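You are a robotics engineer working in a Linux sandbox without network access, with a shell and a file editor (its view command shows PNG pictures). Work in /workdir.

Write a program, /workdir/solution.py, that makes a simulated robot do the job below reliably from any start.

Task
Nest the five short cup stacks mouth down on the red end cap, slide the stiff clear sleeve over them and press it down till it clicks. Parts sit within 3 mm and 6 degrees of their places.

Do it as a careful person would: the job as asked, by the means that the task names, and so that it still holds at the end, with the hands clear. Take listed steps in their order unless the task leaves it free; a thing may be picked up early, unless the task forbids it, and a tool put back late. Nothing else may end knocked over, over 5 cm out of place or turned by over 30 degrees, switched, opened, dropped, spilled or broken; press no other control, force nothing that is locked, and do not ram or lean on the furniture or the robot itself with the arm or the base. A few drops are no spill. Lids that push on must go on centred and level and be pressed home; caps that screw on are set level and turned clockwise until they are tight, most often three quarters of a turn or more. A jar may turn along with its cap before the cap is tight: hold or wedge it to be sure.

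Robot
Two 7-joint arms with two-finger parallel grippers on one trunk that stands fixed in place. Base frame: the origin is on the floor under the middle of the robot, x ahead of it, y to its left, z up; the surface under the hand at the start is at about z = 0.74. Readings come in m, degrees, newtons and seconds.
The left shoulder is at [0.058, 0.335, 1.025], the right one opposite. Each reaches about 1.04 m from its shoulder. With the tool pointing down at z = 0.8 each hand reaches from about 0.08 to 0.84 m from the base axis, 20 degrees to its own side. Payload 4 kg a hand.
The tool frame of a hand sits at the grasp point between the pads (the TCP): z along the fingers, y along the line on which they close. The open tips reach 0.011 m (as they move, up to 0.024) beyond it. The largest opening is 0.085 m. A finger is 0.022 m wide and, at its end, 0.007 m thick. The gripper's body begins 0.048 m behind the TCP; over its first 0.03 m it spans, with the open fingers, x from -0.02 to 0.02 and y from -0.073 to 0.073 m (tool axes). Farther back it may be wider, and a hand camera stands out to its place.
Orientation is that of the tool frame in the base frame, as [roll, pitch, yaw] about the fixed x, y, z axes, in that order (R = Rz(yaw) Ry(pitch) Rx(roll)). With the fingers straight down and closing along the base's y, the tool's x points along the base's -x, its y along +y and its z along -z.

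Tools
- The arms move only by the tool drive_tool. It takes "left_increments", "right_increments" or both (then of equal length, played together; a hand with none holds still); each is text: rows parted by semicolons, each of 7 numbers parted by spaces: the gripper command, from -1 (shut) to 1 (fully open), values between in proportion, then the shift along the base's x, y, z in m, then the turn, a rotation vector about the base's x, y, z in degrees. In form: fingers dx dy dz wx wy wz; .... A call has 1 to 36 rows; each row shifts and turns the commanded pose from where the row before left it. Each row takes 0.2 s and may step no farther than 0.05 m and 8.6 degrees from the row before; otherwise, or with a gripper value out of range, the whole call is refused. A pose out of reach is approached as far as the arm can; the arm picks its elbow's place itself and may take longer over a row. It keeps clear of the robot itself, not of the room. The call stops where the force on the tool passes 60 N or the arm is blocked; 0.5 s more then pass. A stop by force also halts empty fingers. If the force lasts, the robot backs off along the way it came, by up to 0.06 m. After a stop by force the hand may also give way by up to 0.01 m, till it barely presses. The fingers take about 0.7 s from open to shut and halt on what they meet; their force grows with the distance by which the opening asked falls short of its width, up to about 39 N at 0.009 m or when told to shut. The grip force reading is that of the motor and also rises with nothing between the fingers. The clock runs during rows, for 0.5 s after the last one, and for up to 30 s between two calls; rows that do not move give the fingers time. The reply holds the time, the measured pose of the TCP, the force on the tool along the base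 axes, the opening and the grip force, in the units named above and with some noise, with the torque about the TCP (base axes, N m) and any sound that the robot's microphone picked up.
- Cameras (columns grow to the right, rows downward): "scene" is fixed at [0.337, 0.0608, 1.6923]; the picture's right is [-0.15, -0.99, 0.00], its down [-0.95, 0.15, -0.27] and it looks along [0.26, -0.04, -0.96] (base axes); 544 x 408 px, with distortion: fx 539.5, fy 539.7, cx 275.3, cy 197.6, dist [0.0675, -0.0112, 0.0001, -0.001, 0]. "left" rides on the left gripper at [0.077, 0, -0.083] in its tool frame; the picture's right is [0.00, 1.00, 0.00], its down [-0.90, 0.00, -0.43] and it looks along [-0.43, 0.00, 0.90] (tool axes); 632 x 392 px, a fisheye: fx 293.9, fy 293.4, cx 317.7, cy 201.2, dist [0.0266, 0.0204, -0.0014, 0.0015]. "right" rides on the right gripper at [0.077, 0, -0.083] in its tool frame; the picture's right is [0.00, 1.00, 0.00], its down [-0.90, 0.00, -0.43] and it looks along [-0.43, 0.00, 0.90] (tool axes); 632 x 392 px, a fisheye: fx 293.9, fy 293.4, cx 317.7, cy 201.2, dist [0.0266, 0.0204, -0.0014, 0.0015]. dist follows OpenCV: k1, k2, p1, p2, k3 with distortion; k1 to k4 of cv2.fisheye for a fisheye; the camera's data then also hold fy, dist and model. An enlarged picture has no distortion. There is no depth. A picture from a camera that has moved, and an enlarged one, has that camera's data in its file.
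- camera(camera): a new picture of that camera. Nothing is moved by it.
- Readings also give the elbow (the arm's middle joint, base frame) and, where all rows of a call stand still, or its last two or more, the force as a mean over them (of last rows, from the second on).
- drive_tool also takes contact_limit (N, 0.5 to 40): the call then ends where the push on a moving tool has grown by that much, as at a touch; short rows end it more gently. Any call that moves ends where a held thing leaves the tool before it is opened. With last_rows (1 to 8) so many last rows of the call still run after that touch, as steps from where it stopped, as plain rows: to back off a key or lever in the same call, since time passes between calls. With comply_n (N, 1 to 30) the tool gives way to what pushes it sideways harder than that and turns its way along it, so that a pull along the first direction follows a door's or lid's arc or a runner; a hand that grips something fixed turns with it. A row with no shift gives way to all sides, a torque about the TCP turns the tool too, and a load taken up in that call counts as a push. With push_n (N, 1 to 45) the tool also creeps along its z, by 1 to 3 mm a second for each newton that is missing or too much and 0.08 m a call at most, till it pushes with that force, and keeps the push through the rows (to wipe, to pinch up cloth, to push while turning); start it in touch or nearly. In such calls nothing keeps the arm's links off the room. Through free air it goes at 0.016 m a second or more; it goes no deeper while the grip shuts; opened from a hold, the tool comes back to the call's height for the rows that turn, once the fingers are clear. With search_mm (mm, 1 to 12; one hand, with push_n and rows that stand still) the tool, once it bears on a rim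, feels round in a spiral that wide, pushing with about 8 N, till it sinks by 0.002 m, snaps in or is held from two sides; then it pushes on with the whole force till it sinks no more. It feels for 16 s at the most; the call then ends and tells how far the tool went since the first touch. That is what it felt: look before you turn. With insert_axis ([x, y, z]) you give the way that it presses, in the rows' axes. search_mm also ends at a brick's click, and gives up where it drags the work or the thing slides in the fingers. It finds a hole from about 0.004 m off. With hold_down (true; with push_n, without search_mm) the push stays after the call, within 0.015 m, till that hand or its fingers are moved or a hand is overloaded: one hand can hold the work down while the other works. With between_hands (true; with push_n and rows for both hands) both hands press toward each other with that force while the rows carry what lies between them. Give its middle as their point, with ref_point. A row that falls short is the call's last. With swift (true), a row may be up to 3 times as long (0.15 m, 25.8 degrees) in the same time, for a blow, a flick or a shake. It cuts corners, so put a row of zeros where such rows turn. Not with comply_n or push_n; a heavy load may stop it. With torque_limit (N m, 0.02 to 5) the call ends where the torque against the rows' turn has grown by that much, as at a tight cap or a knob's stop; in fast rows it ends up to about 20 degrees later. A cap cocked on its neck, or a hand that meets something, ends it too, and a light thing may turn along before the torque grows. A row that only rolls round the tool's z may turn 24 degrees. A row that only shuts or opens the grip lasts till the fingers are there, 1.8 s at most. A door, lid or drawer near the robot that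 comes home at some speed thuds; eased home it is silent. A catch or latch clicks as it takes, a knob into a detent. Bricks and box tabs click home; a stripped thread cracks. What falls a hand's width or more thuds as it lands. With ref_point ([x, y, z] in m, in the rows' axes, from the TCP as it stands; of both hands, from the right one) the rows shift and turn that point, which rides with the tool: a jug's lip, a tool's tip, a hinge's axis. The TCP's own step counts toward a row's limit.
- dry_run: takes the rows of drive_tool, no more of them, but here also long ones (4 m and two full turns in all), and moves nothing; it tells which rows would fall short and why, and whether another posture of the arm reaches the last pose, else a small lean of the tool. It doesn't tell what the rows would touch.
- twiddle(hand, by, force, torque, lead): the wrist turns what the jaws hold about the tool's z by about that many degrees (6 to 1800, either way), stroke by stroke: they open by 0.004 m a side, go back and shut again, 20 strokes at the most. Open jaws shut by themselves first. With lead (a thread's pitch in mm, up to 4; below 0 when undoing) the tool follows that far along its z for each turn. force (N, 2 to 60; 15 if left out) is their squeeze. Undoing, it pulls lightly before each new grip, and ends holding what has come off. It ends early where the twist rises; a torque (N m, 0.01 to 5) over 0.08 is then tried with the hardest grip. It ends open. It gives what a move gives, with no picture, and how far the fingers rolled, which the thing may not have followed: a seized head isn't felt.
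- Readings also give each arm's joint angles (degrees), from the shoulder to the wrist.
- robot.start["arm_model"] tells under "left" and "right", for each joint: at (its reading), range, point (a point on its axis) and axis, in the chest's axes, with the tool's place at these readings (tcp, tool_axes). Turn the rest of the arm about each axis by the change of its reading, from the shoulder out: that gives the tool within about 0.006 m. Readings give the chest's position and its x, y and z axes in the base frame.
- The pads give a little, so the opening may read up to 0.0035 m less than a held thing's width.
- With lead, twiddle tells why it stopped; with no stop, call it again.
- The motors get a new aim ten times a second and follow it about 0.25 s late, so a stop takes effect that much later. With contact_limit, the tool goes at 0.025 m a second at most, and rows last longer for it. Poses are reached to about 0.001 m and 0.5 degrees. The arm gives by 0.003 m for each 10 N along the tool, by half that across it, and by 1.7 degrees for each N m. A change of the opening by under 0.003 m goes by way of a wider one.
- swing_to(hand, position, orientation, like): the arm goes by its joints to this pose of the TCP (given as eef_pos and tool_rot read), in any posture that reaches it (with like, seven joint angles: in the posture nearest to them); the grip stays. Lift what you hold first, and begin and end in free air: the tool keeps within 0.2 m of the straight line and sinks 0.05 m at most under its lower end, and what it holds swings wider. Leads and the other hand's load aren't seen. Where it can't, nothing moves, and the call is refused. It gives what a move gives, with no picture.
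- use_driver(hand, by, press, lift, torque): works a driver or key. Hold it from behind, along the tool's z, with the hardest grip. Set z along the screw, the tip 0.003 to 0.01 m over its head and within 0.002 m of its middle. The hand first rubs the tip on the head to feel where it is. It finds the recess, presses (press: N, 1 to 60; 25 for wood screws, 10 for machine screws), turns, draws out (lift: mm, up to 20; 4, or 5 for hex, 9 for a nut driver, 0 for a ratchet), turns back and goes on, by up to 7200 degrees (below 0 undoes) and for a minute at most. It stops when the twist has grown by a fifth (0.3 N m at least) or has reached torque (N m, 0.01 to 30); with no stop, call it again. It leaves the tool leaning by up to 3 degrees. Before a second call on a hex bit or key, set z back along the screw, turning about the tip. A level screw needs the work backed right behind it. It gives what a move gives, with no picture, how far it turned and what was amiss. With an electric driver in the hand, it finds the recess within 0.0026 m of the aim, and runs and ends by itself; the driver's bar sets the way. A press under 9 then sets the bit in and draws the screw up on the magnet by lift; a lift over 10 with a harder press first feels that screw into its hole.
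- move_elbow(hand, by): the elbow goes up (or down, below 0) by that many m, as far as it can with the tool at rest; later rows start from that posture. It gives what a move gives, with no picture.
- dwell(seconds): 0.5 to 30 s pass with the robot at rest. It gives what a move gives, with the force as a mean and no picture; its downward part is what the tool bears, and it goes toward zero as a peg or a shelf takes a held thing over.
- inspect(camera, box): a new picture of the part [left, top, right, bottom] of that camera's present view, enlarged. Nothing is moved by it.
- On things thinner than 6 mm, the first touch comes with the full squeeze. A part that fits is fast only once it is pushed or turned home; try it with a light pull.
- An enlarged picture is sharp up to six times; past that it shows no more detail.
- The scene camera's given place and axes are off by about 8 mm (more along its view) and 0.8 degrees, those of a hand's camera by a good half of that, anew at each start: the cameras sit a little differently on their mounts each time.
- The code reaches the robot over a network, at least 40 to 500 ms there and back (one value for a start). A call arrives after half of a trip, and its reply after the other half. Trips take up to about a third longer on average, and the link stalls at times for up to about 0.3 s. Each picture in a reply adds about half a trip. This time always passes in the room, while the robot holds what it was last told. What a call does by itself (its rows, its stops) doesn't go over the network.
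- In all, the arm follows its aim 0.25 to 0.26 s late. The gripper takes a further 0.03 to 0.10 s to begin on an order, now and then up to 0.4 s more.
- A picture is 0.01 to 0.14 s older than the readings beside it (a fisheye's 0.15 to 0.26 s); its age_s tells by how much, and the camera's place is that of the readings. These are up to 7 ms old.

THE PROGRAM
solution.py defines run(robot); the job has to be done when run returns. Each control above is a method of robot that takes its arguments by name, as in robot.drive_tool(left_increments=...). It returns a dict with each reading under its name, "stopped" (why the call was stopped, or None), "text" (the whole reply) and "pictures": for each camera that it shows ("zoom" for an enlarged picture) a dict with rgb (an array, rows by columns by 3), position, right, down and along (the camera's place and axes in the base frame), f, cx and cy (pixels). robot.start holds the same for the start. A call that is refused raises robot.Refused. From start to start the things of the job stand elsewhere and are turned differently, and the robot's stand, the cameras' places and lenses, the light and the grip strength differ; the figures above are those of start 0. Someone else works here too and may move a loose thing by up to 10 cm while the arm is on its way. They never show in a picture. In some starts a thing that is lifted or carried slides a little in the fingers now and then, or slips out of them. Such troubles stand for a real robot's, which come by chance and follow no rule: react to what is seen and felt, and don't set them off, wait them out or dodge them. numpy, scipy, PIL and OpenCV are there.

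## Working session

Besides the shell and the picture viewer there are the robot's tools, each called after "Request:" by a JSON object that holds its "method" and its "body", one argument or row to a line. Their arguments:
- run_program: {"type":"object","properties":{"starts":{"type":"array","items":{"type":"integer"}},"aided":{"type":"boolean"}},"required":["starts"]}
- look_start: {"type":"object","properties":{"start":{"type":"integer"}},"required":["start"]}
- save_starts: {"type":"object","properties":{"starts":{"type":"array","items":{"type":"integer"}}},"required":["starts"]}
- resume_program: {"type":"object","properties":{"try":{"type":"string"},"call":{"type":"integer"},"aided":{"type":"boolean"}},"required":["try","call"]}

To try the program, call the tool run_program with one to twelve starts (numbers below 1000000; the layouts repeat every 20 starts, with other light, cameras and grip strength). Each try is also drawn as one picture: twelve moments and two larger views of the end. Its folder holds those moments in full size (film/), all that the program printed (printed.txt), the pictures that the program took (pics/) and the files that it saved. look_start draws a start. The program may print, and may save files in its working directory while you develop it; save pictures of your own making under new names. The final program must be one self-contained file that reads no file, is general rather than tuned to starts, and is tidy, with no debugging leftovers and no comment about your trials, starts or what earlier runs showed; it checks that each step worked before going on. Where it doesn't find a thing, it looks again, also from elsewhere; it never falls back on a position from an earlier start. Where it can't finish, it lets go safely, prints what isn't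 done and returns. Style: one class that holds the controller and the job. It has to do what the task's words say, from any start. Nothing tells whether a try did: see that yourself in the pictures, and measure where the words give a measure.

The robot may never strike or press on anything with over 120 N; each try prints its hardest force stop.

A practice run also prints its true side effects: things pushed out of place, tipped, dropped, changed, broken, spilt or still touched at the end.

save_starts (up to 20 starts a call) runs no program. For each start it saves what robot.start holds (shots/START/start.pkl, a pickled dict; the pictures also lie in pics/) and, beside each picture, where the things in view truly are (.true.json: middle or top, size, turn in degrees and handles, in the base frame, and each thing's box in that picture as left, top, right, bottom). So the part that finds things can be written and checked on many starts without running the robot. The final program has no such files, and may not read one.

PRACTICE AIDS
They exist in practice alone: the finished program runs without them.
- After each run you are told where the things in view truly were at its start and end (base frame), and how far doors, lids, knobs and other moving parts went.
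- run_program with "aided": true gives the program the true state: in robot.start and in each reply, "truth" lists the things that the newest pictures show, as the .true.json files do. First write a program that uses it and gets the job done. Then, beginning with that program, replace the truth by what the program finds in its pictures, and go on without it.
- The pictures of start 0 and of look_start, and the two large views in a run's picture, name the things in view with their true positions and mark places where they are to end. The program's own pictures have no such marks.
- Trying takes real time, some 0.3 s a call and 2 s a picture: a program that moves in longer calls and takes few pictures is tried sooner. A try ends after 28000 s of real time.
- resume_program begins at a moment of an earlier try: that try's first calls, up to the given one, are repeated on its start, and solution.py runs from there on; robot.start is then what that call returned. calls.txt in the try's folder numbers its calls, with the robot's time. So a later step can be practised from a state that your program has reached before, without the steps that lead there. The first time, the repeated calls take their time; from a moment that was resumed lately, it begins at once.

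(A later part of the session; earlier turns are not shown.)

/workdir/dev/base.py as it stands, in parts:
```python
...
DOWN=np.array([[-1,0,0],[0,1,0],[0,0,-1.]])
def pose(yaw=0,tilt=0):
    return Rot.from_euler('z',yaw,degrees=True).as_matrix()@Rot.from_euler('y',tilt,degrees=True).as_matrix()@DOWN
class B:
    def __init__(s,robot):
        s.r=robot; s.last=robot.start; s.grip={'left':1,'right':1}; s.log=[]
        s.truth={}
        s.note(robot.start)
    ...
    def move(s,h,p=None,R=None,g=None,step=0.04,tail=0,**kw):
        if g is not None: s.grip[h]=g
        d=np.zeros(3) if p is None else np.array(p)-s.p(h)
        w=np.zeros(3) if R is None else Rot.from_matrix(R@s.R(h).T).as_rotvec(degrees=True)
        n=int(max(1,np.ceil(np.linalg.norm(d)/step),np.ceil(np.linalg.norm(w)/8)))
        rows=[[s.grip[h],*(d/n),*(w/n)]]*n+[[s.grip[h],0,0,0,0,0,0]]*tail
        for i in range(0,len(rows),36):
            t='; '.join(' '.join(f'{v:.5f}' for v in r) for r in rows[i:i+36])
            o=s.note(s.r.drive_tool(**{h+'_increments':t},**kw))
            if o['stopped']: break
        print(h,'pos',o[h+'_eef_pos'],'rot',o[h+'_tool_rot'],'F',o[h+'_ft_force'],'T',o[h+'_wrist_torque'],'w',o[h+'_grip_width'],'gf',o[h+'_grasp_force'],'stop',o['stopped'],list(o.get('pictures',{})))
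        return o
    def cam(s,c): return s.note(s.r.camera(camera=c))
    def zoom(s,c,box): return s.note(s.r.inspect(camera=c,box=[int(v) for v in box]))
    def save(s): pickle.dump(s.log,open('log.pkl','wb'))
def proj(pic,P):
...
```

Request:
{"method": "run_program", "body": {
  "starts": [0],
  "aided": true
}}

```text
start 0: the program ran to its end; ended at 31 s after 29 calls; force stops 0; side effects: none; picture: runs/002_start0/film.png
truly, at the start (base frame, m): five-cup stack middle [0.602, 0.177, 0.773], turned 136.0 degrees; five-cup stack middle [0.647, 0.308, 0.773], turned -174.0 degrees; five-cup stack middle [0.711, 0.078, 0.773], turned 66.0 degrees; five-cup stack middle [0.76, 0.278, 0.773], turned -32.0 degrees; five-cup stack middle [0.576, 0.086, 0.773], turned 95.0 degrees; stiff clear sleeve middle [0.574, -0.223, 0.819], turned 109.0 degrees; red scrap tray middle [0.385, 0.49, 0.751], turned -90.0 degrees; red sleeve end cap middle [0.67, -0.015, 0.756], turned -90.0 degrees; brass cone nut middle [0.385, 0.61, 0.861], turned -90.0 degrees; nylon pilot cone middle [0.385, 0.61, 0.835], turned -90.0 degrees
truly, at the end (base frame, m): five-cup stack middle [0.602, 0.177, 0.773], turned 136.0 degrees; five-cup stack middle [0.647, 0.308, 0.773], turned -174.0 degrees; five-cup stack middle [0.711, 0.078, 0.773], turned 66.0 degrees; five-cup stack middle [0.76, 0.278, 0.773], turned -32.0 degrees; five-cup stack middle [0.576, 0.086, 0.773], turned 95.0 degrees; stiff clear sleeve middle [0.574, -0.223, 0.819], turned 109.0 degrees; red sleeve end cap middle [0.67, -0.015, 0.756], turned -90.0 degrees; red scrap tray middle [0.385, 0.49, 0.751], turned -90.0 degrees; sleeving leaflet middle [0.868, -0.027, 0.873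], turned -91.0 degrees
83 times; it has an f, cx and cy of its own
{'position': array([ 0.3213, -0.2247,  0.9043]), 'right': array([-5.3e-03,  1.0e+00, -3.0e-04]), 'down': array([0.4547, 0.0028, 0.8906]), 'along': array([ 0.8906,  0.0046, -0.4547]), 'f': 539.1, 'cx': 315.1, 'cy': 206.3, 'age_s': 0.234, 'rgb': (632, 632, 3)}
taken
6.01 times; it has an f, cx and cy of its own
{'position': array([ 0.3214, -0.2246,  0.9044]), 'right': array([-5.2e-03,  1.0e+00, -3.0e-04]), 'down': array([0.4544, 0.0027, 0.8908]), 'along': array([ 0.8907,  0.0045, -0.4544]), 'f': 1766.0, 'cx': -680.3, 'cy': 169.9, 'age_s': 0.226, 'rgb': (632, 632, 3)}
left pos [0.5757, 0.0871, 0.8845] rot [180.0, 0.1, -179.9] F [0.0, -0.4, 0.0] T [0.0, 0.01, 0.0] w 0.0853 gf 0.0 stop None []
taken
3.73 times; it has an f, cx and cy of its own
{'position': array([0.4982, 0.087 , 0.9676]), 'right': array([-0.0012,  1.    , -0.0018]), 'down': array([0.9023, 0.0019, 0.4311]), 'along': array([ 0.4311, -0.0011, -0.9023]), 'f': 1096.6, 'cx': 322.7, 'cy': 382.5, 'age_s': 0.232, 'rgb': (632, 632, 3)}
left pos [0.4587, 0.0871, 0.877] rot [180.0, 0.0, -179.9] F [0.4, 0.1, -0.2] T [-0.02, -0.01, -0.01] w 0.0853 gf 0.1 stop None []
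left pos [0.4625, 0.0848, 0.7777] rot [179.8, 44.8, 179.8] F [0.1, -0.8, 1.2] T [-0.01, 0.01, -0.02] w 0.0853 gf 0.0 stop None []
taken
3.37 times; it has an f, cx and cy of its own
{'position': array([0.3487, 0.0854, 0.7826]), 'right': array([0.0014, 1.    , 0.0034]), 'down': array([ 0.337 , -0.0037,  0.9416]), 'along': array([ 9.415e-01, -1.000e-04, -3.370e-01]), 'f': 989.9, 'cx': 310.5, 'cy': -56.8, 'age_s': 0.212, 'rgb': (632, 632, 3)}
taken
4.34 times; it has an f, cx and cy of its own
{'position': array([0.3487, 0.0854, 0.7826]), 'right': array([0.0013, 1.    , 0.0035]), 'down': array([ 0.3371, -0.0037,  0.9415]), 'along': array([ 0.9414, -0.    , -0.3371]), 'f': 1274.4, 'cx': 765.6, 'cy': -73.6, 'age_s': 0.223, 'rgb': (632, 632, 3)}
left pos [0.4495, 0.1984, 0.9808] rot [179.8, 45.0, 179.7] F [-0.6, 0.0, -0.3] T [-0.01, 0.03, -0.05] w 0.0853 gf 0.1 stop None []
right pos [0.5482, -0.03, 1.0495] rot [-179.9, 44.8, 179.9] F [0.1, 0.2, -0.3] T [0.0, -0.02, -0.06] w 0.0852 gf 0.1 stop None []
taken
1.86 times; it has an f, cx and cy of its own
{'position': array([ 0.4351, -0.0303,  1.0537]), 'right': array([ 4.e-03,  1.e+00, -2.e-04]), 'down': array([ 0.3343, -0.0011,  0.9425]), 'along': array([ 0.9425, -0.0039, -0.3343]), 'f': 546.2, 'cx': 288.8, 'cy': 403.2, 'age_s': 0.219, 'rgb': (632, 632, 3)}
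```

```bash
cd /workdir; ls runs/002_start0 runs/002_start0/pics; head -c 5000 runs/002_start0/printed.txt | tail -c 3400; cat runs/002_start0/calls.txt | cut -c1-150 | head -12; python3 -c "
import cv2,glob,numpy as np
f=sorted(glob.glob('runs/002_start0/pics/*zoom*.png')); print(f)
ims=[cv2.imread(x) for x in f]
ims=[cv2.resize(i,(632,632)) for i in ims]
cv2.imwrite('dev/a.png',np.vstack([np.hstack(ims[:3]),np.hstack(ims[3:6])]))
cv2.imwrite('dev/b.png',np.hstack(ims[6:9]))
"
```

```text
runs/002_start0:
calls.txt
film
film.png
log.pkl
pics
printed.txt
solution.py

runs/002_start0/pics:
000_left.json
000_left.png
000_right.json
000_right.png
000_scene.json
000_scene.png
002_right.json
002_right.png
003_zoom.json
003_zoom.png
005_right.json
005_right.png
006_zoom.json
006_zoom.png
010_right.json
010_right.png
011_zoom.json
011_zoom.png
015_right.json
015_right.png
016_zoom.json
016_zoom.png
017_right.json
017_right.png
018_zoom.json
018_zoom.png
020_left.json
020_left.png
021_zoom.json
021_zoom.png
025_left.json
025_left.png
026_zoom.json
026_zoom.png
027_left.json
027_left.png
028_zoom.json
028_zoom.png
032_right.json
032_right.png
033_zoom.json
033_zoom.png
t_eef_pos: [0.4926, 0.2297, 1.0313]
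left_tool_rot: [180.0, 0.0, -179.9]
left_ft_force: [0.6, 0.7, 0.0]
left_wrist_torque: [-0.02, 0.03, 0.01]
left_grip_width: 0.0853
left_grasp_force: 0.1
left_joint angles: [-27.5, 35.9, -71.2, 83.9, 33.9, 84.1, 136.2]
left_elbow: [0.2717, 0.4493, 1.3654]
right_eef_pos: [0.6476, -0.0148, 0.9498]
right_tool_rot: [-179.9, -0.2, -179.9]
right_ft_force: [0.0, 1.0, 0.0]
right_wrist_torque: [-0.05, -0.02, 0.0]
right_grip_width: 0.0852
right_grasp_force: 0.1
right_joint angles: [19.9, 60.8, -37.8, 30.6, 32.4, 94.2, 142.0]
right_elbow: [0.4072, -0.2127, 1.2339]
right joints allow a turn about the tool's z of: [330.0, -30.0]
chest position: [-0.0002, -0.0001, 1.0248]
chest axes: [[1.0, 0.0, 0.0], [0.0, 1.0, 0.0], [0.0, 0.0, 1.0]]
taken
4.28 times; it has an f, cx and cy of its own
{'position': array([ 0.5709, -0.0158,  1.033 ]), 'right': array([-2.0e-04,  1.0e+00, -1.3e-03]), 'down': array([9.025e-01, 8.000e-04, 4.306e-01]), 'along': array([ 0.4306, -0.0012, -0.9025]), 'f': 1257.4, 'cx': 314.4, 'cy': 450.7, 'age_s': 0.206, 'rgb': (632, 632, 3)}
right pos [0.6527, -0.0182, 0.8512] rot [-179.9, 0.0, -179.9] F [0.5, -0.3, -0.2] T [0.0, 0.0, 0.0] w 0.0852 gf 0.0 stop None []
taken
3.27 times; it has an f, cx and cy of its own
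{'position': array([ 0.5757, -0.0179,  0.9338]), 'right': array([-7.0e-04,  1.0e+00, -1.8e-03]), 'down': array([0.9026, 0.0014, 0.4305]), 'along': array([ 0.4305, -0.0013, -0.9026]), 'f': 962.3, 'cx': 299.9, 'cy': 261.0, 'age_s': 0.213, 'rgb': (632, 632, 3)}
right pos [0.5497, -0.0133, 0.9991] rot [179.8, 0.5, 179.9] F [1.0, 0.3, -0.4] T [0.02, 0.02, -0.02] w 0.0852 gf 0.0 stop None []
right pos [0.5714, -0.2246, 0.9997] rot [179.7, -0.1, 180.0] F [-0.2, 1.0, 0.9] T [-0.08, 0.05, -0.03] w 0.0852 gf 0.0 stop None []
taken
2.86 times; it has an f, cx and cy of its own
{'position': array([ 0.4951, -0.2245,  1.0821]), 'right': array([ 2.e-03,  1.e+00, -7.e-04]), 'down': array([ 0.903 , -0.0014,  0.4297]), 'along': array([ 0.4297, -0.0015, -0.903 ]), 'f': 840.0, 'cx': 307.9, 'cy': 416.6, 'age_s': 0.221, 'rgb': (632, 632, 3)}
right pos [0.4542, -0.2202, 1.002] rot [-179.6, -0.1, 179.9] F [-0.1, 0.3, 0.4] T [-0.04, -0.04, -0.03] w 0.0852 gf 0.0 stop None []
right pos [0.4328, -0.223, 0.8859] rot [179.9, 37.5, -179.7] F [0.1, 0.6, -0.6] T [0.02, 0.02, -0.04] w 0.0852 gf 0.0 stop None []
taken
1.83 times; it has an f, cx and cy of its own
{'position': array([ 0.3213, -0.2247,  0.9043]), 'right': array([-5.3e-03,  1.0e+00, -3.0e-04]), 'down': array([0.4547, 0.0028, 0.8906]), 'along': array([ 0.8906,  0.0046, -0.4547]), 'f': 539.1, 'cx': 315.1, 'cy': 206.3, 'age_s': 0.234, 'rgb': (632, 632, 3)}
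taken
6.01 times; it has an f, cx and cy of its own
{'position': array([ 0.3214, -0.2246,  0.9044]), 'right': array([-5.2e-03,  1.0e+00, -3.0e-04]), 'down': array([0.4544, 0.0027, 0.8908]), 'along': array([ 0.8907,  0.0045, -0.4544]), 'f': 1766.0, 'cx': -680.3, 'cy': 169.9, 'age_s': 0.226, 'rgb': (632, 632, 3)}
left pos [0.5757, 0.0871, 0.8845] rot [180.0, 0.1, -179.9] F [0.0, -0.4, 0.0] T [0.0, 0.01, 0.0] w 0.0853 gf 0.0 stop None []
taken
3.73 times; it has an f, cx and cy of its own
{'position': array([0.4982, 0.087 , 0.9676]), 'right': array([-0.0012,  1.    , -0.0018]), 'down': array([0.9023, 0.0019, 0.4311]), 'along': array([ 0.4311, -0.0011, -0.9023]), 'f': 1096.6, 'cx': 322.7, 'cy': 382.5, 'age_s': 0.232, 'rg1 2.3 s drive_tool
2 2.5 s camera
3 2.9 s inspect
4 4.3 s drive_tool
5 4.6 s camera
6 4.9 s inspect
7 6.8 s drive_tool
8 8.8 s drive_tool
9 9.0 s camera
10 9.3 s inspect
11 11.1 s drive_tool
12 14.4 s drive_tool
['runs/002_start0/pics/003_zoom.png', 'runs/002_start0/pics/006_zoom.png', 'runs/002_start0/pics/011_zoom.png', 'runs/002_start0/pics/016_zoom.png', 'runs/002_start0/pics/018_zoom.png', 'runs/002_start0/pics/021_zoom.png', 'runs/002_start0/pics/026_zoom.png', 'runs/002_start0/pics/028_zoom.png', 'runs/002_start0/pics/033_zoom.png']
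```

View /workdir/dev/a.png

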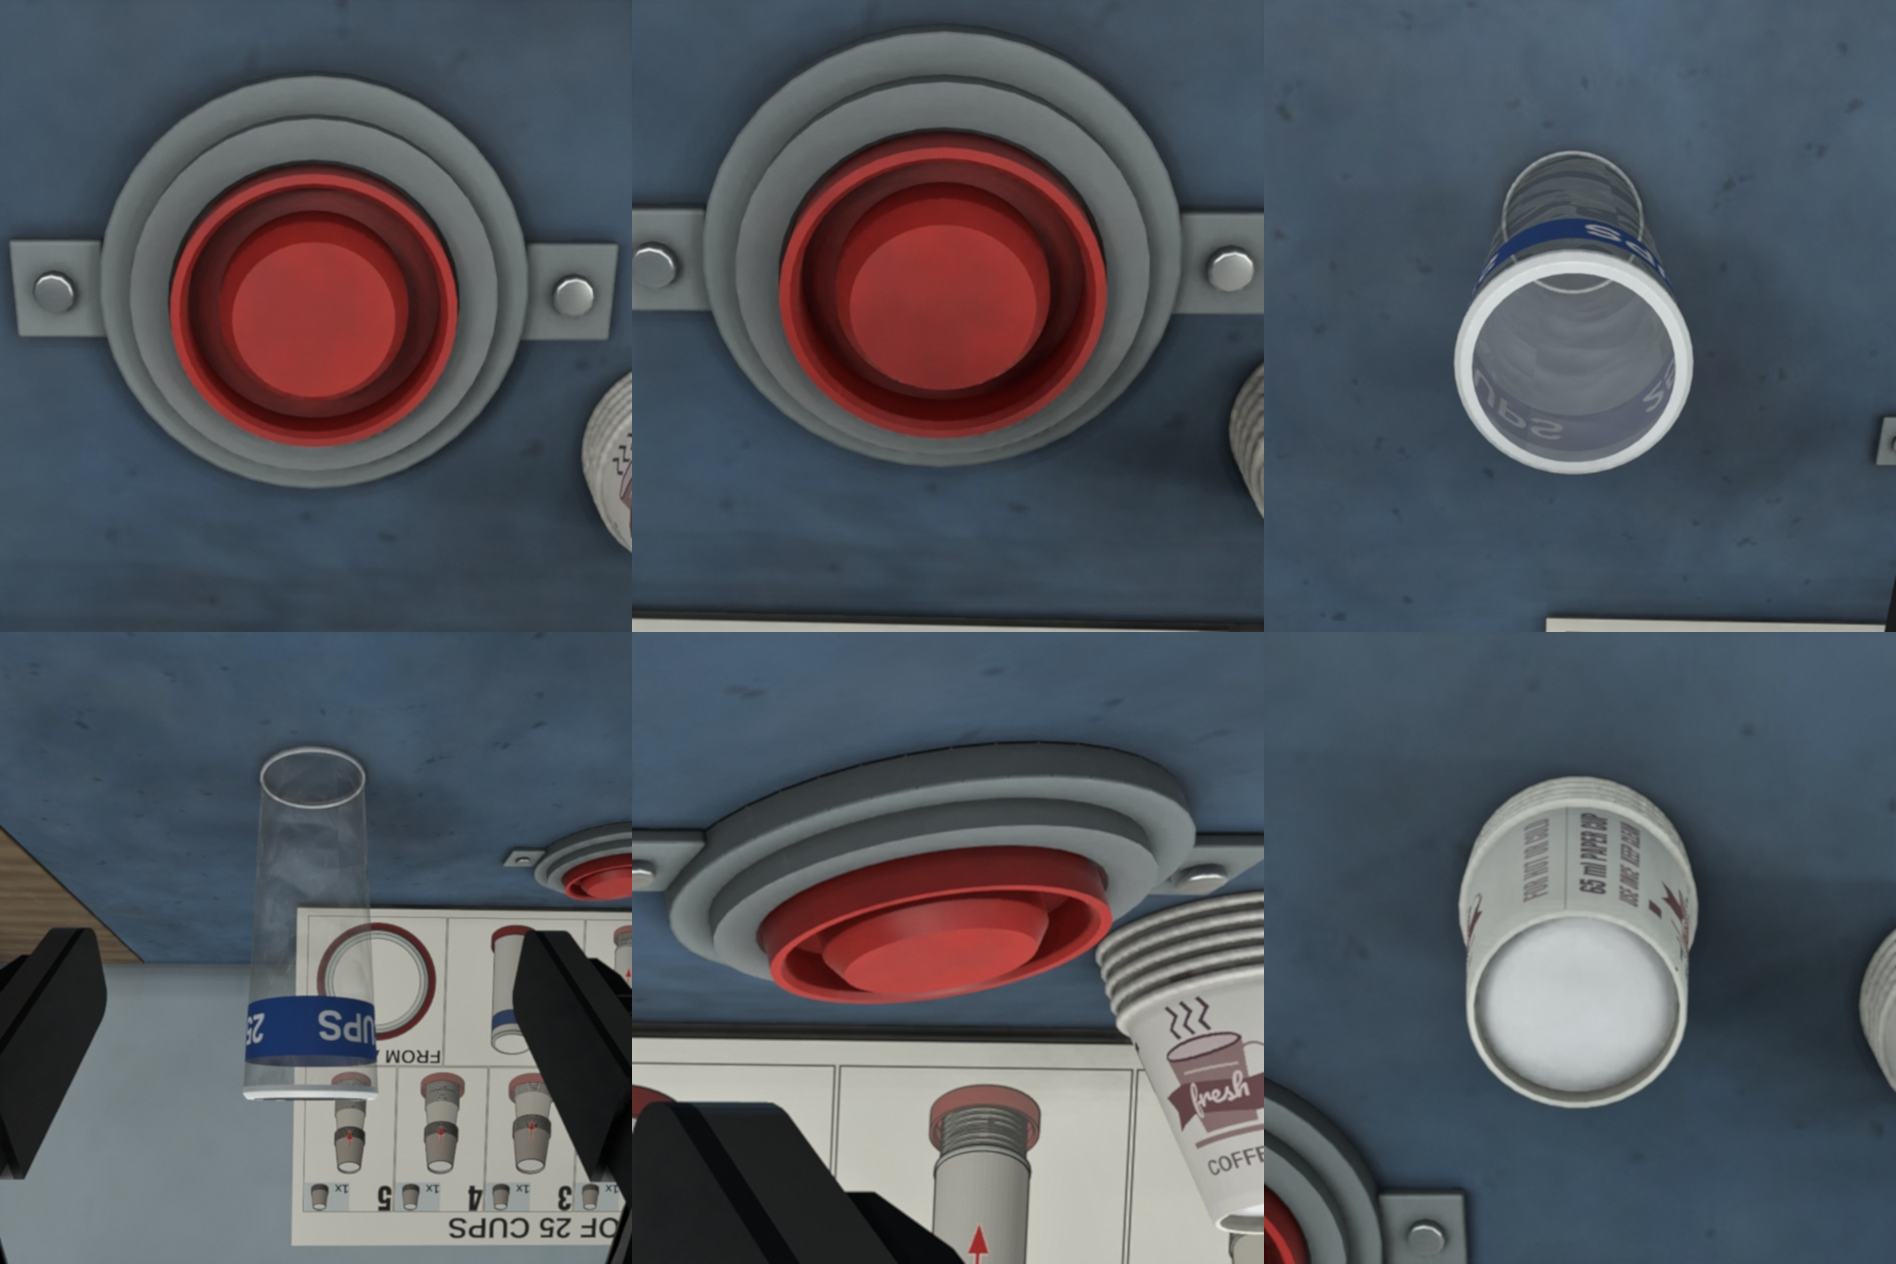

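View /workdir/dev/b.png

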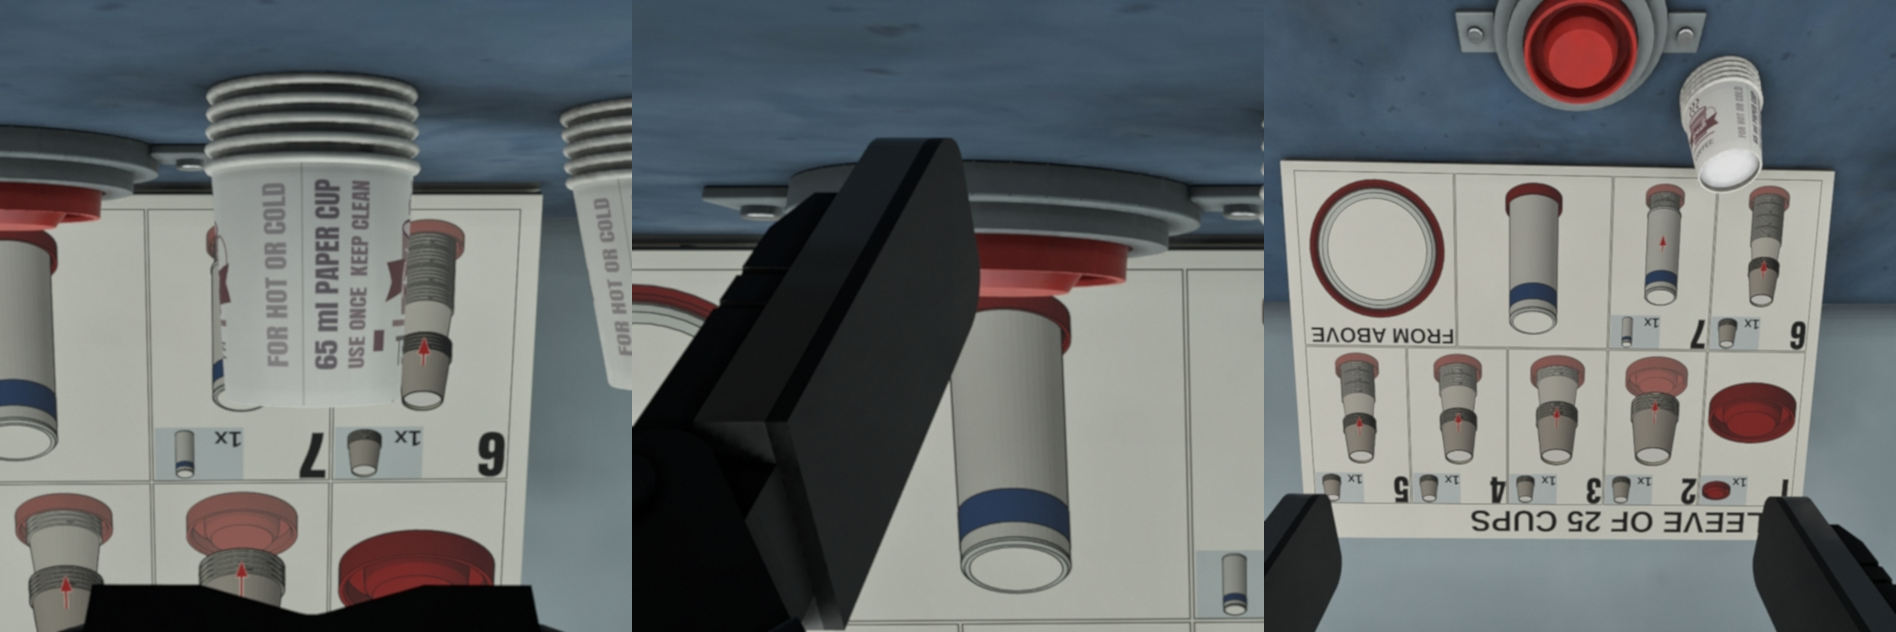

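```bash
cd /workdir; python3 -c "
import json,pickle
for i in range(20):
    for c in ['scene','left','right']:
        for t in json.load(open(f'shots/{i}/pics/000_{c}.true.json'))['things']:
            if t['name']=='sleeving leaflet' or (i in(4,) and 'leaflet' in t['name']): print(i,c,t)
l=pickle.load(open('runs/002_start0/log.pkl','rb'))
print(l[-2].keys()); print([t for t in l[-2]['truth'] if 'leaf' in t['name']]); print(l[1].keys()); print(len(l[1]['truth']))
"
python3 - <<'EOF'
import re
s=open('/workdir/dev/base.py').read()
s=s.replace('''def pose(yaw=0,tilt=0):
    return Rot.from_euler('z',yaw,degrees=True).as_matrix()@Rot.from_euler('y',tilt,degrees=True).as_matrix()@DOWN''','''def pose(yaw=0,tilt=0):
    return Rot.from_euler('z',yaw,degrees=True).as_matrix()@Rot.from_euler('y',tilt,degrees=True).as_matrix()@DOWN
def att(az,tilt):
    a,t=np.radians([az,tilt])
    z=np.array([np.sin(t)*np.cos(a),np.sin(t)*np.sin(a),-np.cos(t)]); x=np.array([np.cos(t)*np.cos(a),np.cos(t)*np.sin(a),np.sin(t)])
    return np.stack([x,np.cross(z,x),z],1)''')
s=s.replace("list(o.get('pictures',{})))","'q',o[h+'_joint angles'],'t',o['time'])")
open('/workdir/dev/base.py','w').write(s)
EOF
cat dev/base.py > solution.py; cat >> solution.py <<'EOF'
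def run(robot):
    b=B(robot)
    def z(c,P,half):
        o=b.cam(c); pic=o['pictures'][c]
        u,v=proj(pic,P)[0]
        o=b.zoom(c,[u-half,v-half,u+half,v+half])
    b.move('left',[0.42,0.25,1.05],pose(0))
    b.move('right',[0.40,-0.15,1.05],pose(0))
    # left hand flips
    print(b.last['text'])
    for h,y in (('left',0.25),('right',-0.15)):
        for a in (-60,-120,-180):
            b.move(h,None,pose(a if h=='right' else a))
    print(b.last['text'])
    b.move('right',[0.45,-0.12,1.02],att(0,0))
    b.move('left',[0.45,0.12,1.0],att(-90,80))
    z('left',[0.45,-0.12,1.12],170)
    b.move('right',[0.45,-0.12,1.02],att(90,0))
    z('left',[0.45,-0.12,1.08],130)
    b.move('right',g=0.4,tail=4)
    z('left',[0.45,-0.12,1.08],130)
    b.move('right',g=0.0,tail=4)
    z('left',[0.45,-0.12,1.08],130)
    b.move('right',g=-1,tail=4)
    z('left',[0.45,-0.12,1.08],130)
    b.move('right',[0.45,-0.12,1.02],att(0,0))
    z('left',[0.45,-0.12,1.08],130)
    b.move('right',[0.45,-0.3,1.02],att(0,30),g=1)
    for k in range(2):
      for p,R in (([0.6,0.1,1.0],att(-20,40)),([0.67,0.0,0.95],att(-30,40)),([0.67,0.0,0.90],att(-30,40))):
        b.move('left',p,R,step=0.04 if k==0 else 0.02)
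        b.move('left')
        b.move('left',p,R)
        b.move('left',p,R)
    b.cam('left')
    b.save()
EOF
```

```text
3 scene {'name': 'sleeving leaflet', 'centre': [0.874, -0.065, 0.873], 'size': [0.42, 0.193, 0.265], 'yaw': -90.0, 'tilt': 0, 'foot_top_z': [0.74, 1.005], 'box': [121, 114, 351, 296]}
3 left {'name': 'sleeving leaflet', 'centre': [0.874, -0.065, 0.873], 'size': [0.42, 0.193, 0.265], 'yaw': -90.0, 'tilt': 0, 'foot_top_z': [0.74, 1.005], 'box': [101, 273, 361, 484]}
3 right {'name': 'sleeving leaflet', 'centre': [0.874, -0.065, 0.873], 'size': [0.42, 0.193, 0.265], 'yaw': -90.0, 'tilt': 0, 'foot_top_z': [0.74, 1.005], 'box': [290, 289, 556, 500]}
4 scene {'name': 'curling punch leaflet', 'centre': [0.653, 0.55, 0.873], 'size': [0.42, 0.193, 0.265], 'yaw': -90.0, 'tilt': 0, 'foot_top_z': [0.74, 1.005], 'box': [163, -15, 250, 144]}
4 scene {'name': 'sleeving leaflet', 'centre': [0.845, -0.202, 0.873], 'size': [0.42, 0.193, 0.265], 'yaw': -86.0, 'tilt': 0, 'foot_top_z': [0.74, 1.005], 'box': [338, 71, 560, 377]}
4 left {'name': 'curling punch leaflet', 'centre': [0.653, 0.55, 0.873], 'size': [0.42, 0.193, 0.265], 'yaw': -90.0, 'tilt': 0, 'foot_top_z': [0.74, 1.005], 'box': [369, 191, 674, 470]}
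4 left {'name': 'sleeving leaflet', 'centre': [0.845, -0.202, 0.873], 'size': [0.42, 0.193, 0.265], 'yaw': -86.0, 'tilt': 0, 'foot_top_z': [0.74, 1.005], 'box': [-36, 256, 234, 498]}
4 right {'name': 'curling punch leaflet', 'centre': [0.653, 0.55, 0.873], 'size': [0.42, 0.193, 0.265], 'yaw': -90.0, 'tilt': 0, 'foot_top_z': [0.74, 1.005], 'box': [563, 185, 674, 344]}
4 right {'name': 'sleeving leaflet', 'centre': [0.845, -0.202, 0.873], 'size': [0.42, 0.193, 0.265], 'yaw': -86.0, 'tilt': 0, 'foot_top_z': [0.74, 1.005], 'box': [192, 267, 512, 459]}
7 scene {'name': 'sleeving leaflet', 'centre': [0.874, 0.035, 0.873], 'size': [0.42, 0.193, 0.265], 'yaw': -90.0, 'tilt': 0, 'foot_top_z': [0.74, 1.005], 'box': [209, -16, 452, 121]}
7 left {'name': 'sleeving leaflet', 'centre': [0.874, 0.035, 0.873], 'size': [0.42, 0.193, 0.265], 'yaw': -90.0, 'tilt': 0, 'foot_top_z': [0.74, 1.005], 'box': [68, 278, 333, 483]}
7 right {'name': 'sleeving leaflet', 'centre': [0.874, 0.035, 0.873], 'size': [0.42, 0.193, 0.265], 'yaw': -90.0, 'tilt': 0, 'foot_top_z': [0.74, 1.005], 'box': [295, 268, 566, 483]}
8 scene {'name': 'sleeving leaflet', 'centre': [0.889, -0.11, 0.873], 'size': [0.42, 0.193, 0.265], 'yaw': -91.0, 'tilt': 0, 'foot_top_z': [0.74, 1.005], 'box': [164, -15, 383, 140]}
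8 left {'name': 'sleeving leaflet', 'centre': [0.889, -0.11, 0.873], 'size': [0.42, 0.193, 0.265], 'yaw': -91.0, 'tilt': 0, 'foot_top_z': [0.74, 1.005], 'box': [18, 277, 258, 484]}
8 right {'name': 'sleeving leaflet', 'centre': [0.889, -0.11, 0.873], 'size': [0.42, 0.193, 0.265], 'yaw': -91.0, 'tilt': 0, 'foot_top_z': [0.74, 1.005], 'box': [257, 287, 559, 490]}
11 scene {'name': 'sleeving leaflet', 'centre': [0.791, -0.024, 0.873], 'size': [0.42, 0.193, 0.265], 'yaw': -91.0, 'tilt': 0, 'foot_top_z': [0.74, 1.005], 'box': [103, 115, 287, 278]}
11 left {'name': 'sleeving leaflet', 'centre': [0.791, -0.024, 0.873], 'size': [0.42, 0.193, 0.265], 'yaw': -91.0, 'tilt': 0, 'foot_top_z': [0.74, 1.005], 'box': [-38, 234, 254, 497]}
11 right {'name': 'sleeving leaflet', 'centre': [0.791, -0.024, 0.873], 'size': [0.42, 0.193, 0.265], 'yaw': -91.0, 'tilt': 0, 'foot_top_z': [0.74, 1.005], 'box': [190, 237, 544, 466]}
16 scene {'name': 'sleeving leaflet', 'centre': [0.844, -0.016, 0.873], 'size': [0.42, 0.193, 0.265], 'yaw': -95.0, 'tilt': 0, 'foot_top_z': [0.74, 1.005], 'box': [193, -15, 466, 121]}
16 left {'name': 'sleeving leaflet', 'centre': [0.844, -0.016, 0.873], 'size': [0.42, 0.193, 0.265], 'yaw': -95.0, 'tilt': 0, 'foot_top_z': [0.74, 1.005], 'box': [17, 261, 272, 460]}
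16 right {'name': 'sleeving leaflet', 'centre': [0.844, -0.016, 0.873], 'size': [0.42, 0.193, 0.265], 'yaw': -95.0, 'tilt': 0, 'foot_top_z': [0.74, 1.005], 'box': [211, 283, 465, 404]}
17 scene {'name': 'sleeving leaflet', 'centre': [0.924, 0.035, 0.873], 'size': [0.42, 0.193, 0.265], 'yaw': -90.0, 'tilt': 0, 'foot_top_z': [0.74, 1.005], 'box': [217, -15, 492, 134]}
17 left {'name': 'sleeving leaflet', 'centre': [0.924, 0.035, 0.873], 'size': [0.42, 0.193, 0.265], 'yaw': -90.0, 'tilt': 0, 'foot_top_z': [0.74, 1.005], 'box': [77, 287, 311, 466]}
17 right {'name': 'sleeving leaflet', 'centre': [0.924, 0.035, 0.873], 'size': [0.42, 0.193, 0.265], 'yaw': -90.0, 'tilt': 0, 'foot_top_z': [0.74, 1.005], 'box': [264, 289, 566, 499]}
19 scene {'name': 'sleeving leaflet', 'centre': [0.907, -0.093, 0.873], 'size': [0.42, 0.193, 0.265], 'yaw': -92.0, 'tilt': 0, 'foot_top_z': [0.74, 1.005], 'box': [46, -19, 272, 207]}
19 left {'name': 'sleeving leaflet', 'centre': [0.907, -0.093, 0.873], 'size': [0.42, 0.193, 0.265], 'yaw': -92.0, 'tilt': 0, 'foot_top_z': [0.74, 1.005], 'box': [52, 289, 279, 497]}
19 right {'name': 'sleeving leaflet', 'centre': [0.907, -0.093, 0.873], 'size': [0.42, 0.193, 0.265], 'yaw': -92.0, 'tilt': 0, 'foot_top_z': [0.74, 1.005], 'box': [236, 296, 552, 501]}
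dict_keys(['stopped', 'text', 'taken', 'truth', 'pictures'])
[{'name': 'sleeving leaflet', 'centre': [0.868, -0.027, 0.873], 'size': [0.42, 0.193, 0.265], 'yaw': -91.0, 'tilt': 0, 'foot_top_z': [0.74, 1.005]}]
dict_keys(['stopped', 'text', 'time', 'left_eef_pos', 'left_tool_rot', 'left_ft_force', 'left_wrist_torque', 'left_grip_width', 'left_grasp_force', 'left_joint angles', 'left_elbow', 'right_eef_pos', 'right_tool_rot', 'right_ft_force', 'right_wrist_torque', 'right_grip_width', 'right_grasp_force', 'right_joint angles', 'right_elbow', "right joints allow a turn about the tool's z of", 'chest position', 'chest axes', 'truth', 'pictures'])
11
```

Request:
{"method": "run_program", "body": {
  "starts": [0],
  "aided": true
}}

```text
start 0: the program crashed; ended at 21 s after 12 calls; force stops 0; side effects: none; picture: runs/003_start0/film.png
truly, at the start (base frame, m): five-cup stack middle [0.602, 0.177, 0.773], turned 136.0 degrees; five-cup stack middle [0.647, 0.308, 0.773], turned -174.0 degrees; five-cup stack middle [0.711, 0.078, 0.773], turned 66.0 degrees; five-cup stack middle [0.76, 0.278, 0.773], turned -32.0 degrees; five-cup stack middle [0.576, 0.086, 0.773], turned 95.0 degrees; stiff clear sleeve middle [0.574, -0.223, 0.819], turned 109.0 degrees; red scrap tray middle [0.385, 0.49, 0.751], turned -90.0 degrees; red sleeve end cap middle [0.67, -0.015, 0.756], turned -90.0 degrees; brass cone nut middle [0.385, 0.61, 0.861], turned -90.0 degrees; nylon pilot cone middle [0.385, 0.61, 0.835], turned -90.0 degrees
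truly, at the end (base frame, m): five-cup stack middle [0.602, 0.177, 0.773], turned 136.0 degrees; five-cup stack middle [0.647, 0.308, 0.773], turned -174.0 degrees; five-cup stack middle [0.711, 0.078, 0.773], turned 66.0 degrees; five-cup stack middle [0.76, 0.278, 0.773], turned -32.0 degrees; five-cup stack middle [0.576, 0.086, 0.773], turned 95.0 degrees; stiff clear sleeve middle [0.574, -0.223, 0.819], turned 109.0 degrees; red sleeve end cap middle [0.67, -0.015, 0.756], turned -90.0 degrees
.0] F [0.7, -0.6, 0.3] T [-0.04, -0.03, 0.04] w 0.0852 gf 0.1 stop None q [-2.0, 14.6, -38.4, 92.3, 9.5, 76.3, 82.3] t 9.2
right pos [0.4003, -0.1512, 1.0503] rot [-179.9, -0.2, 59.7] F [0.1, 0.2, -1.4] T [-0.03, -0.02, 0.01] w 0.0852 gf 0.1 stop None q [5.3, 12.8, -27.6, 92.9, 5.9, 75.7, 26.0] t 11.6
right pos [0.3995, -0.1507, 1.0498] rot [179.8, -0.1, 0.1] F [-1.0, 0.2, 1.1] T [0.0, 0.01, 0.0] w 0.0852 gf 0.0 stop None q [12.9, 11.9, -18.6, 93.1, 4.2, 75.7, -32.0] t 13.9
time: 13.9
left_eef_pos: [0.4178, 0.2485, 1.0498]
left_tool_rot: [179.8, 0.1, 101.8]
left_ft_force: [0.1, 0.0, -0.4]
left_wrist_torque: [0.0, 0.0, 0.01]
left_grip_width: 0.0853
left_grasp_force: 0.0
left_joint angles: [-28.4, 64.6, -123.7, 95.3, 58.1, 117.4, 175.6]
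left_elbow: [0.3845, 0.5244, 1.2095]
right_eef_pos: [0.3995, -0.1507, 1.0498]
right_tool_rot: [179.8, -0.1, 0.1]
right_ft_force: [-1.0, 0.2, 1.1]
right_wrist_torque: [0.0, 0.01, 0.0]
right_grip_width: 0.0852
right_grasp_force: 0.0
right_joint angles: [12.9, 11.9, -18.6, 93.1, 4.2, 75.7, -32.0]
right_elbow: [0.1436, -0.316, 1.4382]
right joints allow a turn about the tool's z of: [150.0, -270.0]
chest position: [-0.0002, -0.0001, 1.0248]
chest axes: [[1.0, 0.0, 0.0], [0.0, 1.0, 0.0], [0.0, 0.0, 1.0]]
right pos [0.4498, -0.1192, 1.02] rot [-179.9, 0.0, 0.2] F [-0.5, -0.2, -0.4] T [0.03, -0.01, 0.0] w 0.0852 gf 0.0 stop None q [15.5, 20.9, -18.1, 86.7, 6.5, 73.4, -34.1] t 15.2
left pos [0.4526, 0.1192, 0.9994] rot [179.3, -80.0, -89.3] F [-0.2, 0.2, -0.6] T [0.04, 0.0, -0.04] w 0.0853 gf 0.2 stop None q [-56.7, 83.3, -86.2, 113.5, 4.3, 33.7, 85.8] t 20.4
Traceback (most recent call last):
  File "solution.py", line 65, in run
    z('left',[0.45,-0.12,1.12],170)
    ~^^^^^^^^^^^^^^^^^^^^^^^^^^^^^^
  File "solution.py", line 54, in z
    o=b.zoom(c,[u-half,v-half,u+half,v+half])
  File "solution.py", line 34, in zoom
    def zoom(s,c,box): return s.note(s.r.inspect(camera=c,box=[int(v) for v in box]))
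                                     ~~~~~~~~~~~^^^^^^^^^^^^^^^^^^^^^^^^^^^^^^^^^^^^
Refused: -182 is not a number from 0 to 392
```

```bash
cd /workdir; python3 - <<'EOF'
s=open('/workdir/dev/base.py').read()
s=s.replace("box=[int(v) for v in box]","box=[int(v) for v in np.clip(box,0,[631,391,631,391] if c!='scene' else [543,407,543,407])]")
open('/workdir/dev/base.py','w').write(s)
EOF
cat dev/base.py > solution.py; cat >> solution.py <<'EOF'
def run(robot):
    b=B(robot)
    def z(c,P,half):
        o=b.cam(c); pic=o['pictures'][c]
        u,v=proj(pic,P)[0]
        o=b.zoom(c,[u-half,v-half,u+half,v+half])
    b.move('left',[0.42,0.25,1.05],pose(0))
    b.move('right',[0.40,-0.15,1.05],pose(0))
    for h,y in (('left',0.25),('right',-0.15)):
        for a in (-90,-180):
            b.move(h,None,pose(a if h=='right' else -a))
    b.move('right',[0.45,-0.15,1.02],att(0,0))
    b.move('left',[0.45,0.15,0.98],att(-90,80))
    b.move('left',[0.45,0.15,0.98],att(-90,115))
    z('left',[0.45,-0.15,1.12],150)
    b.move('right',[0.45,-0.15,1.02],att(90,0))
    z('left',[0.45,-0.15,1.08],110)
    b.move('right',g=0.4,tail=4)
    z('left',[0.45,-0.15,1.08],110)
    b.move('right',g=0.0,tail=4)
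    z('left',[0.45,-0.15,1.08],110)
    b.move('right',g=-1,tail=4)
    z('left',[0.45,-0.15,1.08],110)
    b.move('right',[0.45,-0.15,1.02],att(0,0))
    z('left',[0.45,-0.15,1.08],110)
    b.move('right',[0.45,-0.3,1.02],att(0,30),g=1)
    for k in range(2):
      for p,R in (([0.6,0.1,1.0],att(-20,40)),([0.67,0.0,0.95],att(-30,40)),([0.67,0.0,0.90],att(-30,40))):
        b.move('left',p,R,step=0.04 if k==0 else 0.02)
        b.move('left')
        b.move('left',p,R)
        b.move('left',p,R)
    b.cam('left')
    b.save()
EOF
```

```text
(no output)
```

Request:
{"method": "run_program", "body": {
  "starts": [0],
  "aided": true
}}

```text
start 0: the program ran to its end; ended at 71 s after 52 calls; force stops 0; side effects: none; picture: runs/004_start0/film.png
truly, at the start (base frame, m): five-cup stack middle [0.602, 0.177, 0.773], turned 136.0 degrees; five-cup stack middle [0.647, 0.308, 0.773], turned -174.0 degrees; five-cup stack middle [0.711, 0.078, 0.773], turned 66.0 degrees; five-cup stack middle [0.76, 0.278, 0.773], turned -32.0 degrees; five-cup stack middle [0.576, 0.086, 0.773], turned 95.0 degrees; stiff clear sleeve middle [0.574, -0.223, 0.819], turned 109.0 degrees; red scrap tray middle [0.385, 0.49, 0.751], turned -90.0 degrees; red sleeve end cap middle [0.67, -0.015, 0.756], turned -90.0 degrees; brass cone nut middle [0.385, 0.61, 0.861], turned -90.0 degrees; nylon pilot cone middle [0.385, 0.61, 0.835], turned -90.0 degrees
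truly, at the end (base frame, m): five-cup stack middle [0.602, 0.177, 0.773], turned 136.0 degrees; five-cup stack middle [0.647, 0.308, 0.773], turned -174.0 degrees; five-cup stack middle [0.711, 0.078, 0.773], turned 66.0 degrees; five-cup stack middle [0.76, 0.278, 0.773], turned -32.0 degrees; five-cup stack middle [0.576, 0.086, 0.773], turned 95.0 degrees; stiff clear sleeve middle [0.574, -0.223, 0.819], turned 109.0 degrees; red sleeve end cap middle [0.67, -0.015, 0.756], turned -90.0 degrees; sleeving leaflet middle [0.868, -0.027, 0.873], turned -91.0 degrees; blue hose plug middle [0.495, -0.557, 0.748], turned -180.0 degrees; red hose plug middle [0.415, -0.562, 0.748], turned -180.0 degrees
.1, -1.0, 0.7] T [-0.02, 0.0, -0.01] w 0.0853 gf 0.2 stop None q [-9.2, 65.0, -75.6, 92.7, -78.7, -51.7, 116.3] t 55.4
left pos [0.6703, -0.0002, 0.8997] rot [-180.0, -40.0, -30.0] F [0.8, 0.9, -1.1] T [-0.02, 0.02, -0.02] w 0.0853 gf 0.1 stop None q [-8.8, 64.9, -75.3, 92.5, -78.7, -52.2, 115.9] t 56.4
left pos [0.5994, 0.1, 0.9983] rot [179.8, -40.2, -19.9] F [0.3, 0.3, -0.1] T [0.02, -0.03, 0.0] w 0.0853 gf 0.1 stop None q [-23.9, 50.0, -86.8, 106.6, -89.2, -58.9, 107.6] t 58.7
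left pos [0.5994, 0.1, 0.9983] rot [179.8, -40.1, -19.9] F [-0.5, -0.6, 0.2] T [-0.01, 0.02, 0.03] w 0.0853 gf 0.1 stop None q [-23.9, 50.0, -86.8, 106.5, -89.4, -58.9, 107.8] t 59.7
left pos [0.6004, 0.0998, 1.0] rot [-179.5, -40.0, -20.4] F [-0.9, 0.7, 0.8] T [-0.01, 0.0, -0.01] w 0.0853 gf 0.1 stop None q [-23.5, 49.7, -86.7, 106.0, -89.8, -59.4, 108.4] t 60.6
left pos [0.5996, 0.1, 1.0002] rot [179.8, -40.1, -19.9] F [0.1, 0.1, 0.4] T [0.03, 0.01, 0.0] w 0.0853 gf 0.0 stop None q [-24.0, 49.8, -86.9, 106.3, -89.7, -58.9, 108.1] t 61.5
left pos [0.6694, -0.0013, 0.9519] rot [179.7, -39.5, -29.5] F [0.2, 0.2, 0.0] T [0.01, -0.06, 0.0] w 0.0853 gf 0.1 stop None q [-9.2, 61.5, -79.8, 88.9, -86.1, -56.1, 122.2] t 63.7
left pos [0.6694, -0.0008, 0.9524] rot [179.7, -39.7, -29.5] F [0.0, -0.2, 0.1] T [0.01, 0.0, 0.03] w 0.0853 gf 0.0 stop None q [-9.3, 61.5, -79.8, 89.1, -86.0, -55.9, 122.0] t 64.6
left pos [0.6712, 0.0013, 0.95] rot [-179.4, -40.0, -30.6] F [-0.7, 0.1, 0.0] T [-0.05, -0.01, -0.02] w 0.0853 gf 0.1 stop None q [-9.5, 61.6, -79.5, 89.5, -85.2, -55.5, 122.3] t 65.6
left pos [0.6699, -0.0005, 0.9487] rot [179.9, -40.2, -30.1] F [-0.3, -0.7, 0.7] T [0.01, -0.03, -0.01] w 0.0853 gf 0.2 stop None q [-9.6, 61.7, -79.5, 89.8, -84.9, -55.1, 121.6] t 66.5
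left pos [0.6708, -0.0007, 0.8997] rot [179.7, -39.7, -29.5] F [0.9, 1.0, 0.7] T [-0.01, -0.01, 0.0] w 0.0853 gf 0.0 stop None q [-8.8, 65.3, -75.9, 92.1, -78.9, -52.9, 116.2] t 68.0
left pos [0.671, -0.0006, 0.9002] rot [179.7, -39.8, -29.5] F [1.1, -0.4, -0.3] T [-0.01, 0.0, 0.0] w 0.0853 gf 0.1 stop None q [-8.8, 65.2, -75.9, 92.0, -78.9, -52.9, 116.2] t 68.9
left pos [0.6701, -0.0001, 0.9002] rot [180.0, -40.2, -30.2] F [-0.1, -0.1, 0.7] T [-0.02, 0.0, -0.03] w 0.0853 gf 0.1 stop None q [-9.1, 65.2, -75.8, 92.8, -78.0, -52.4, 115.9] t 69.9
left pos [0.6699, -0.0004, 0.8999] rot [179.6, -39.8, -29.4] F [0.1, -0.7, 0.0] T [0.03, -0.03, -0.05] w 0.0853 gf 0.1 stop None q [-8.9, 65.2, -75.9, 92.3, -78.9, -52.8, 116.0] t 70.8
```

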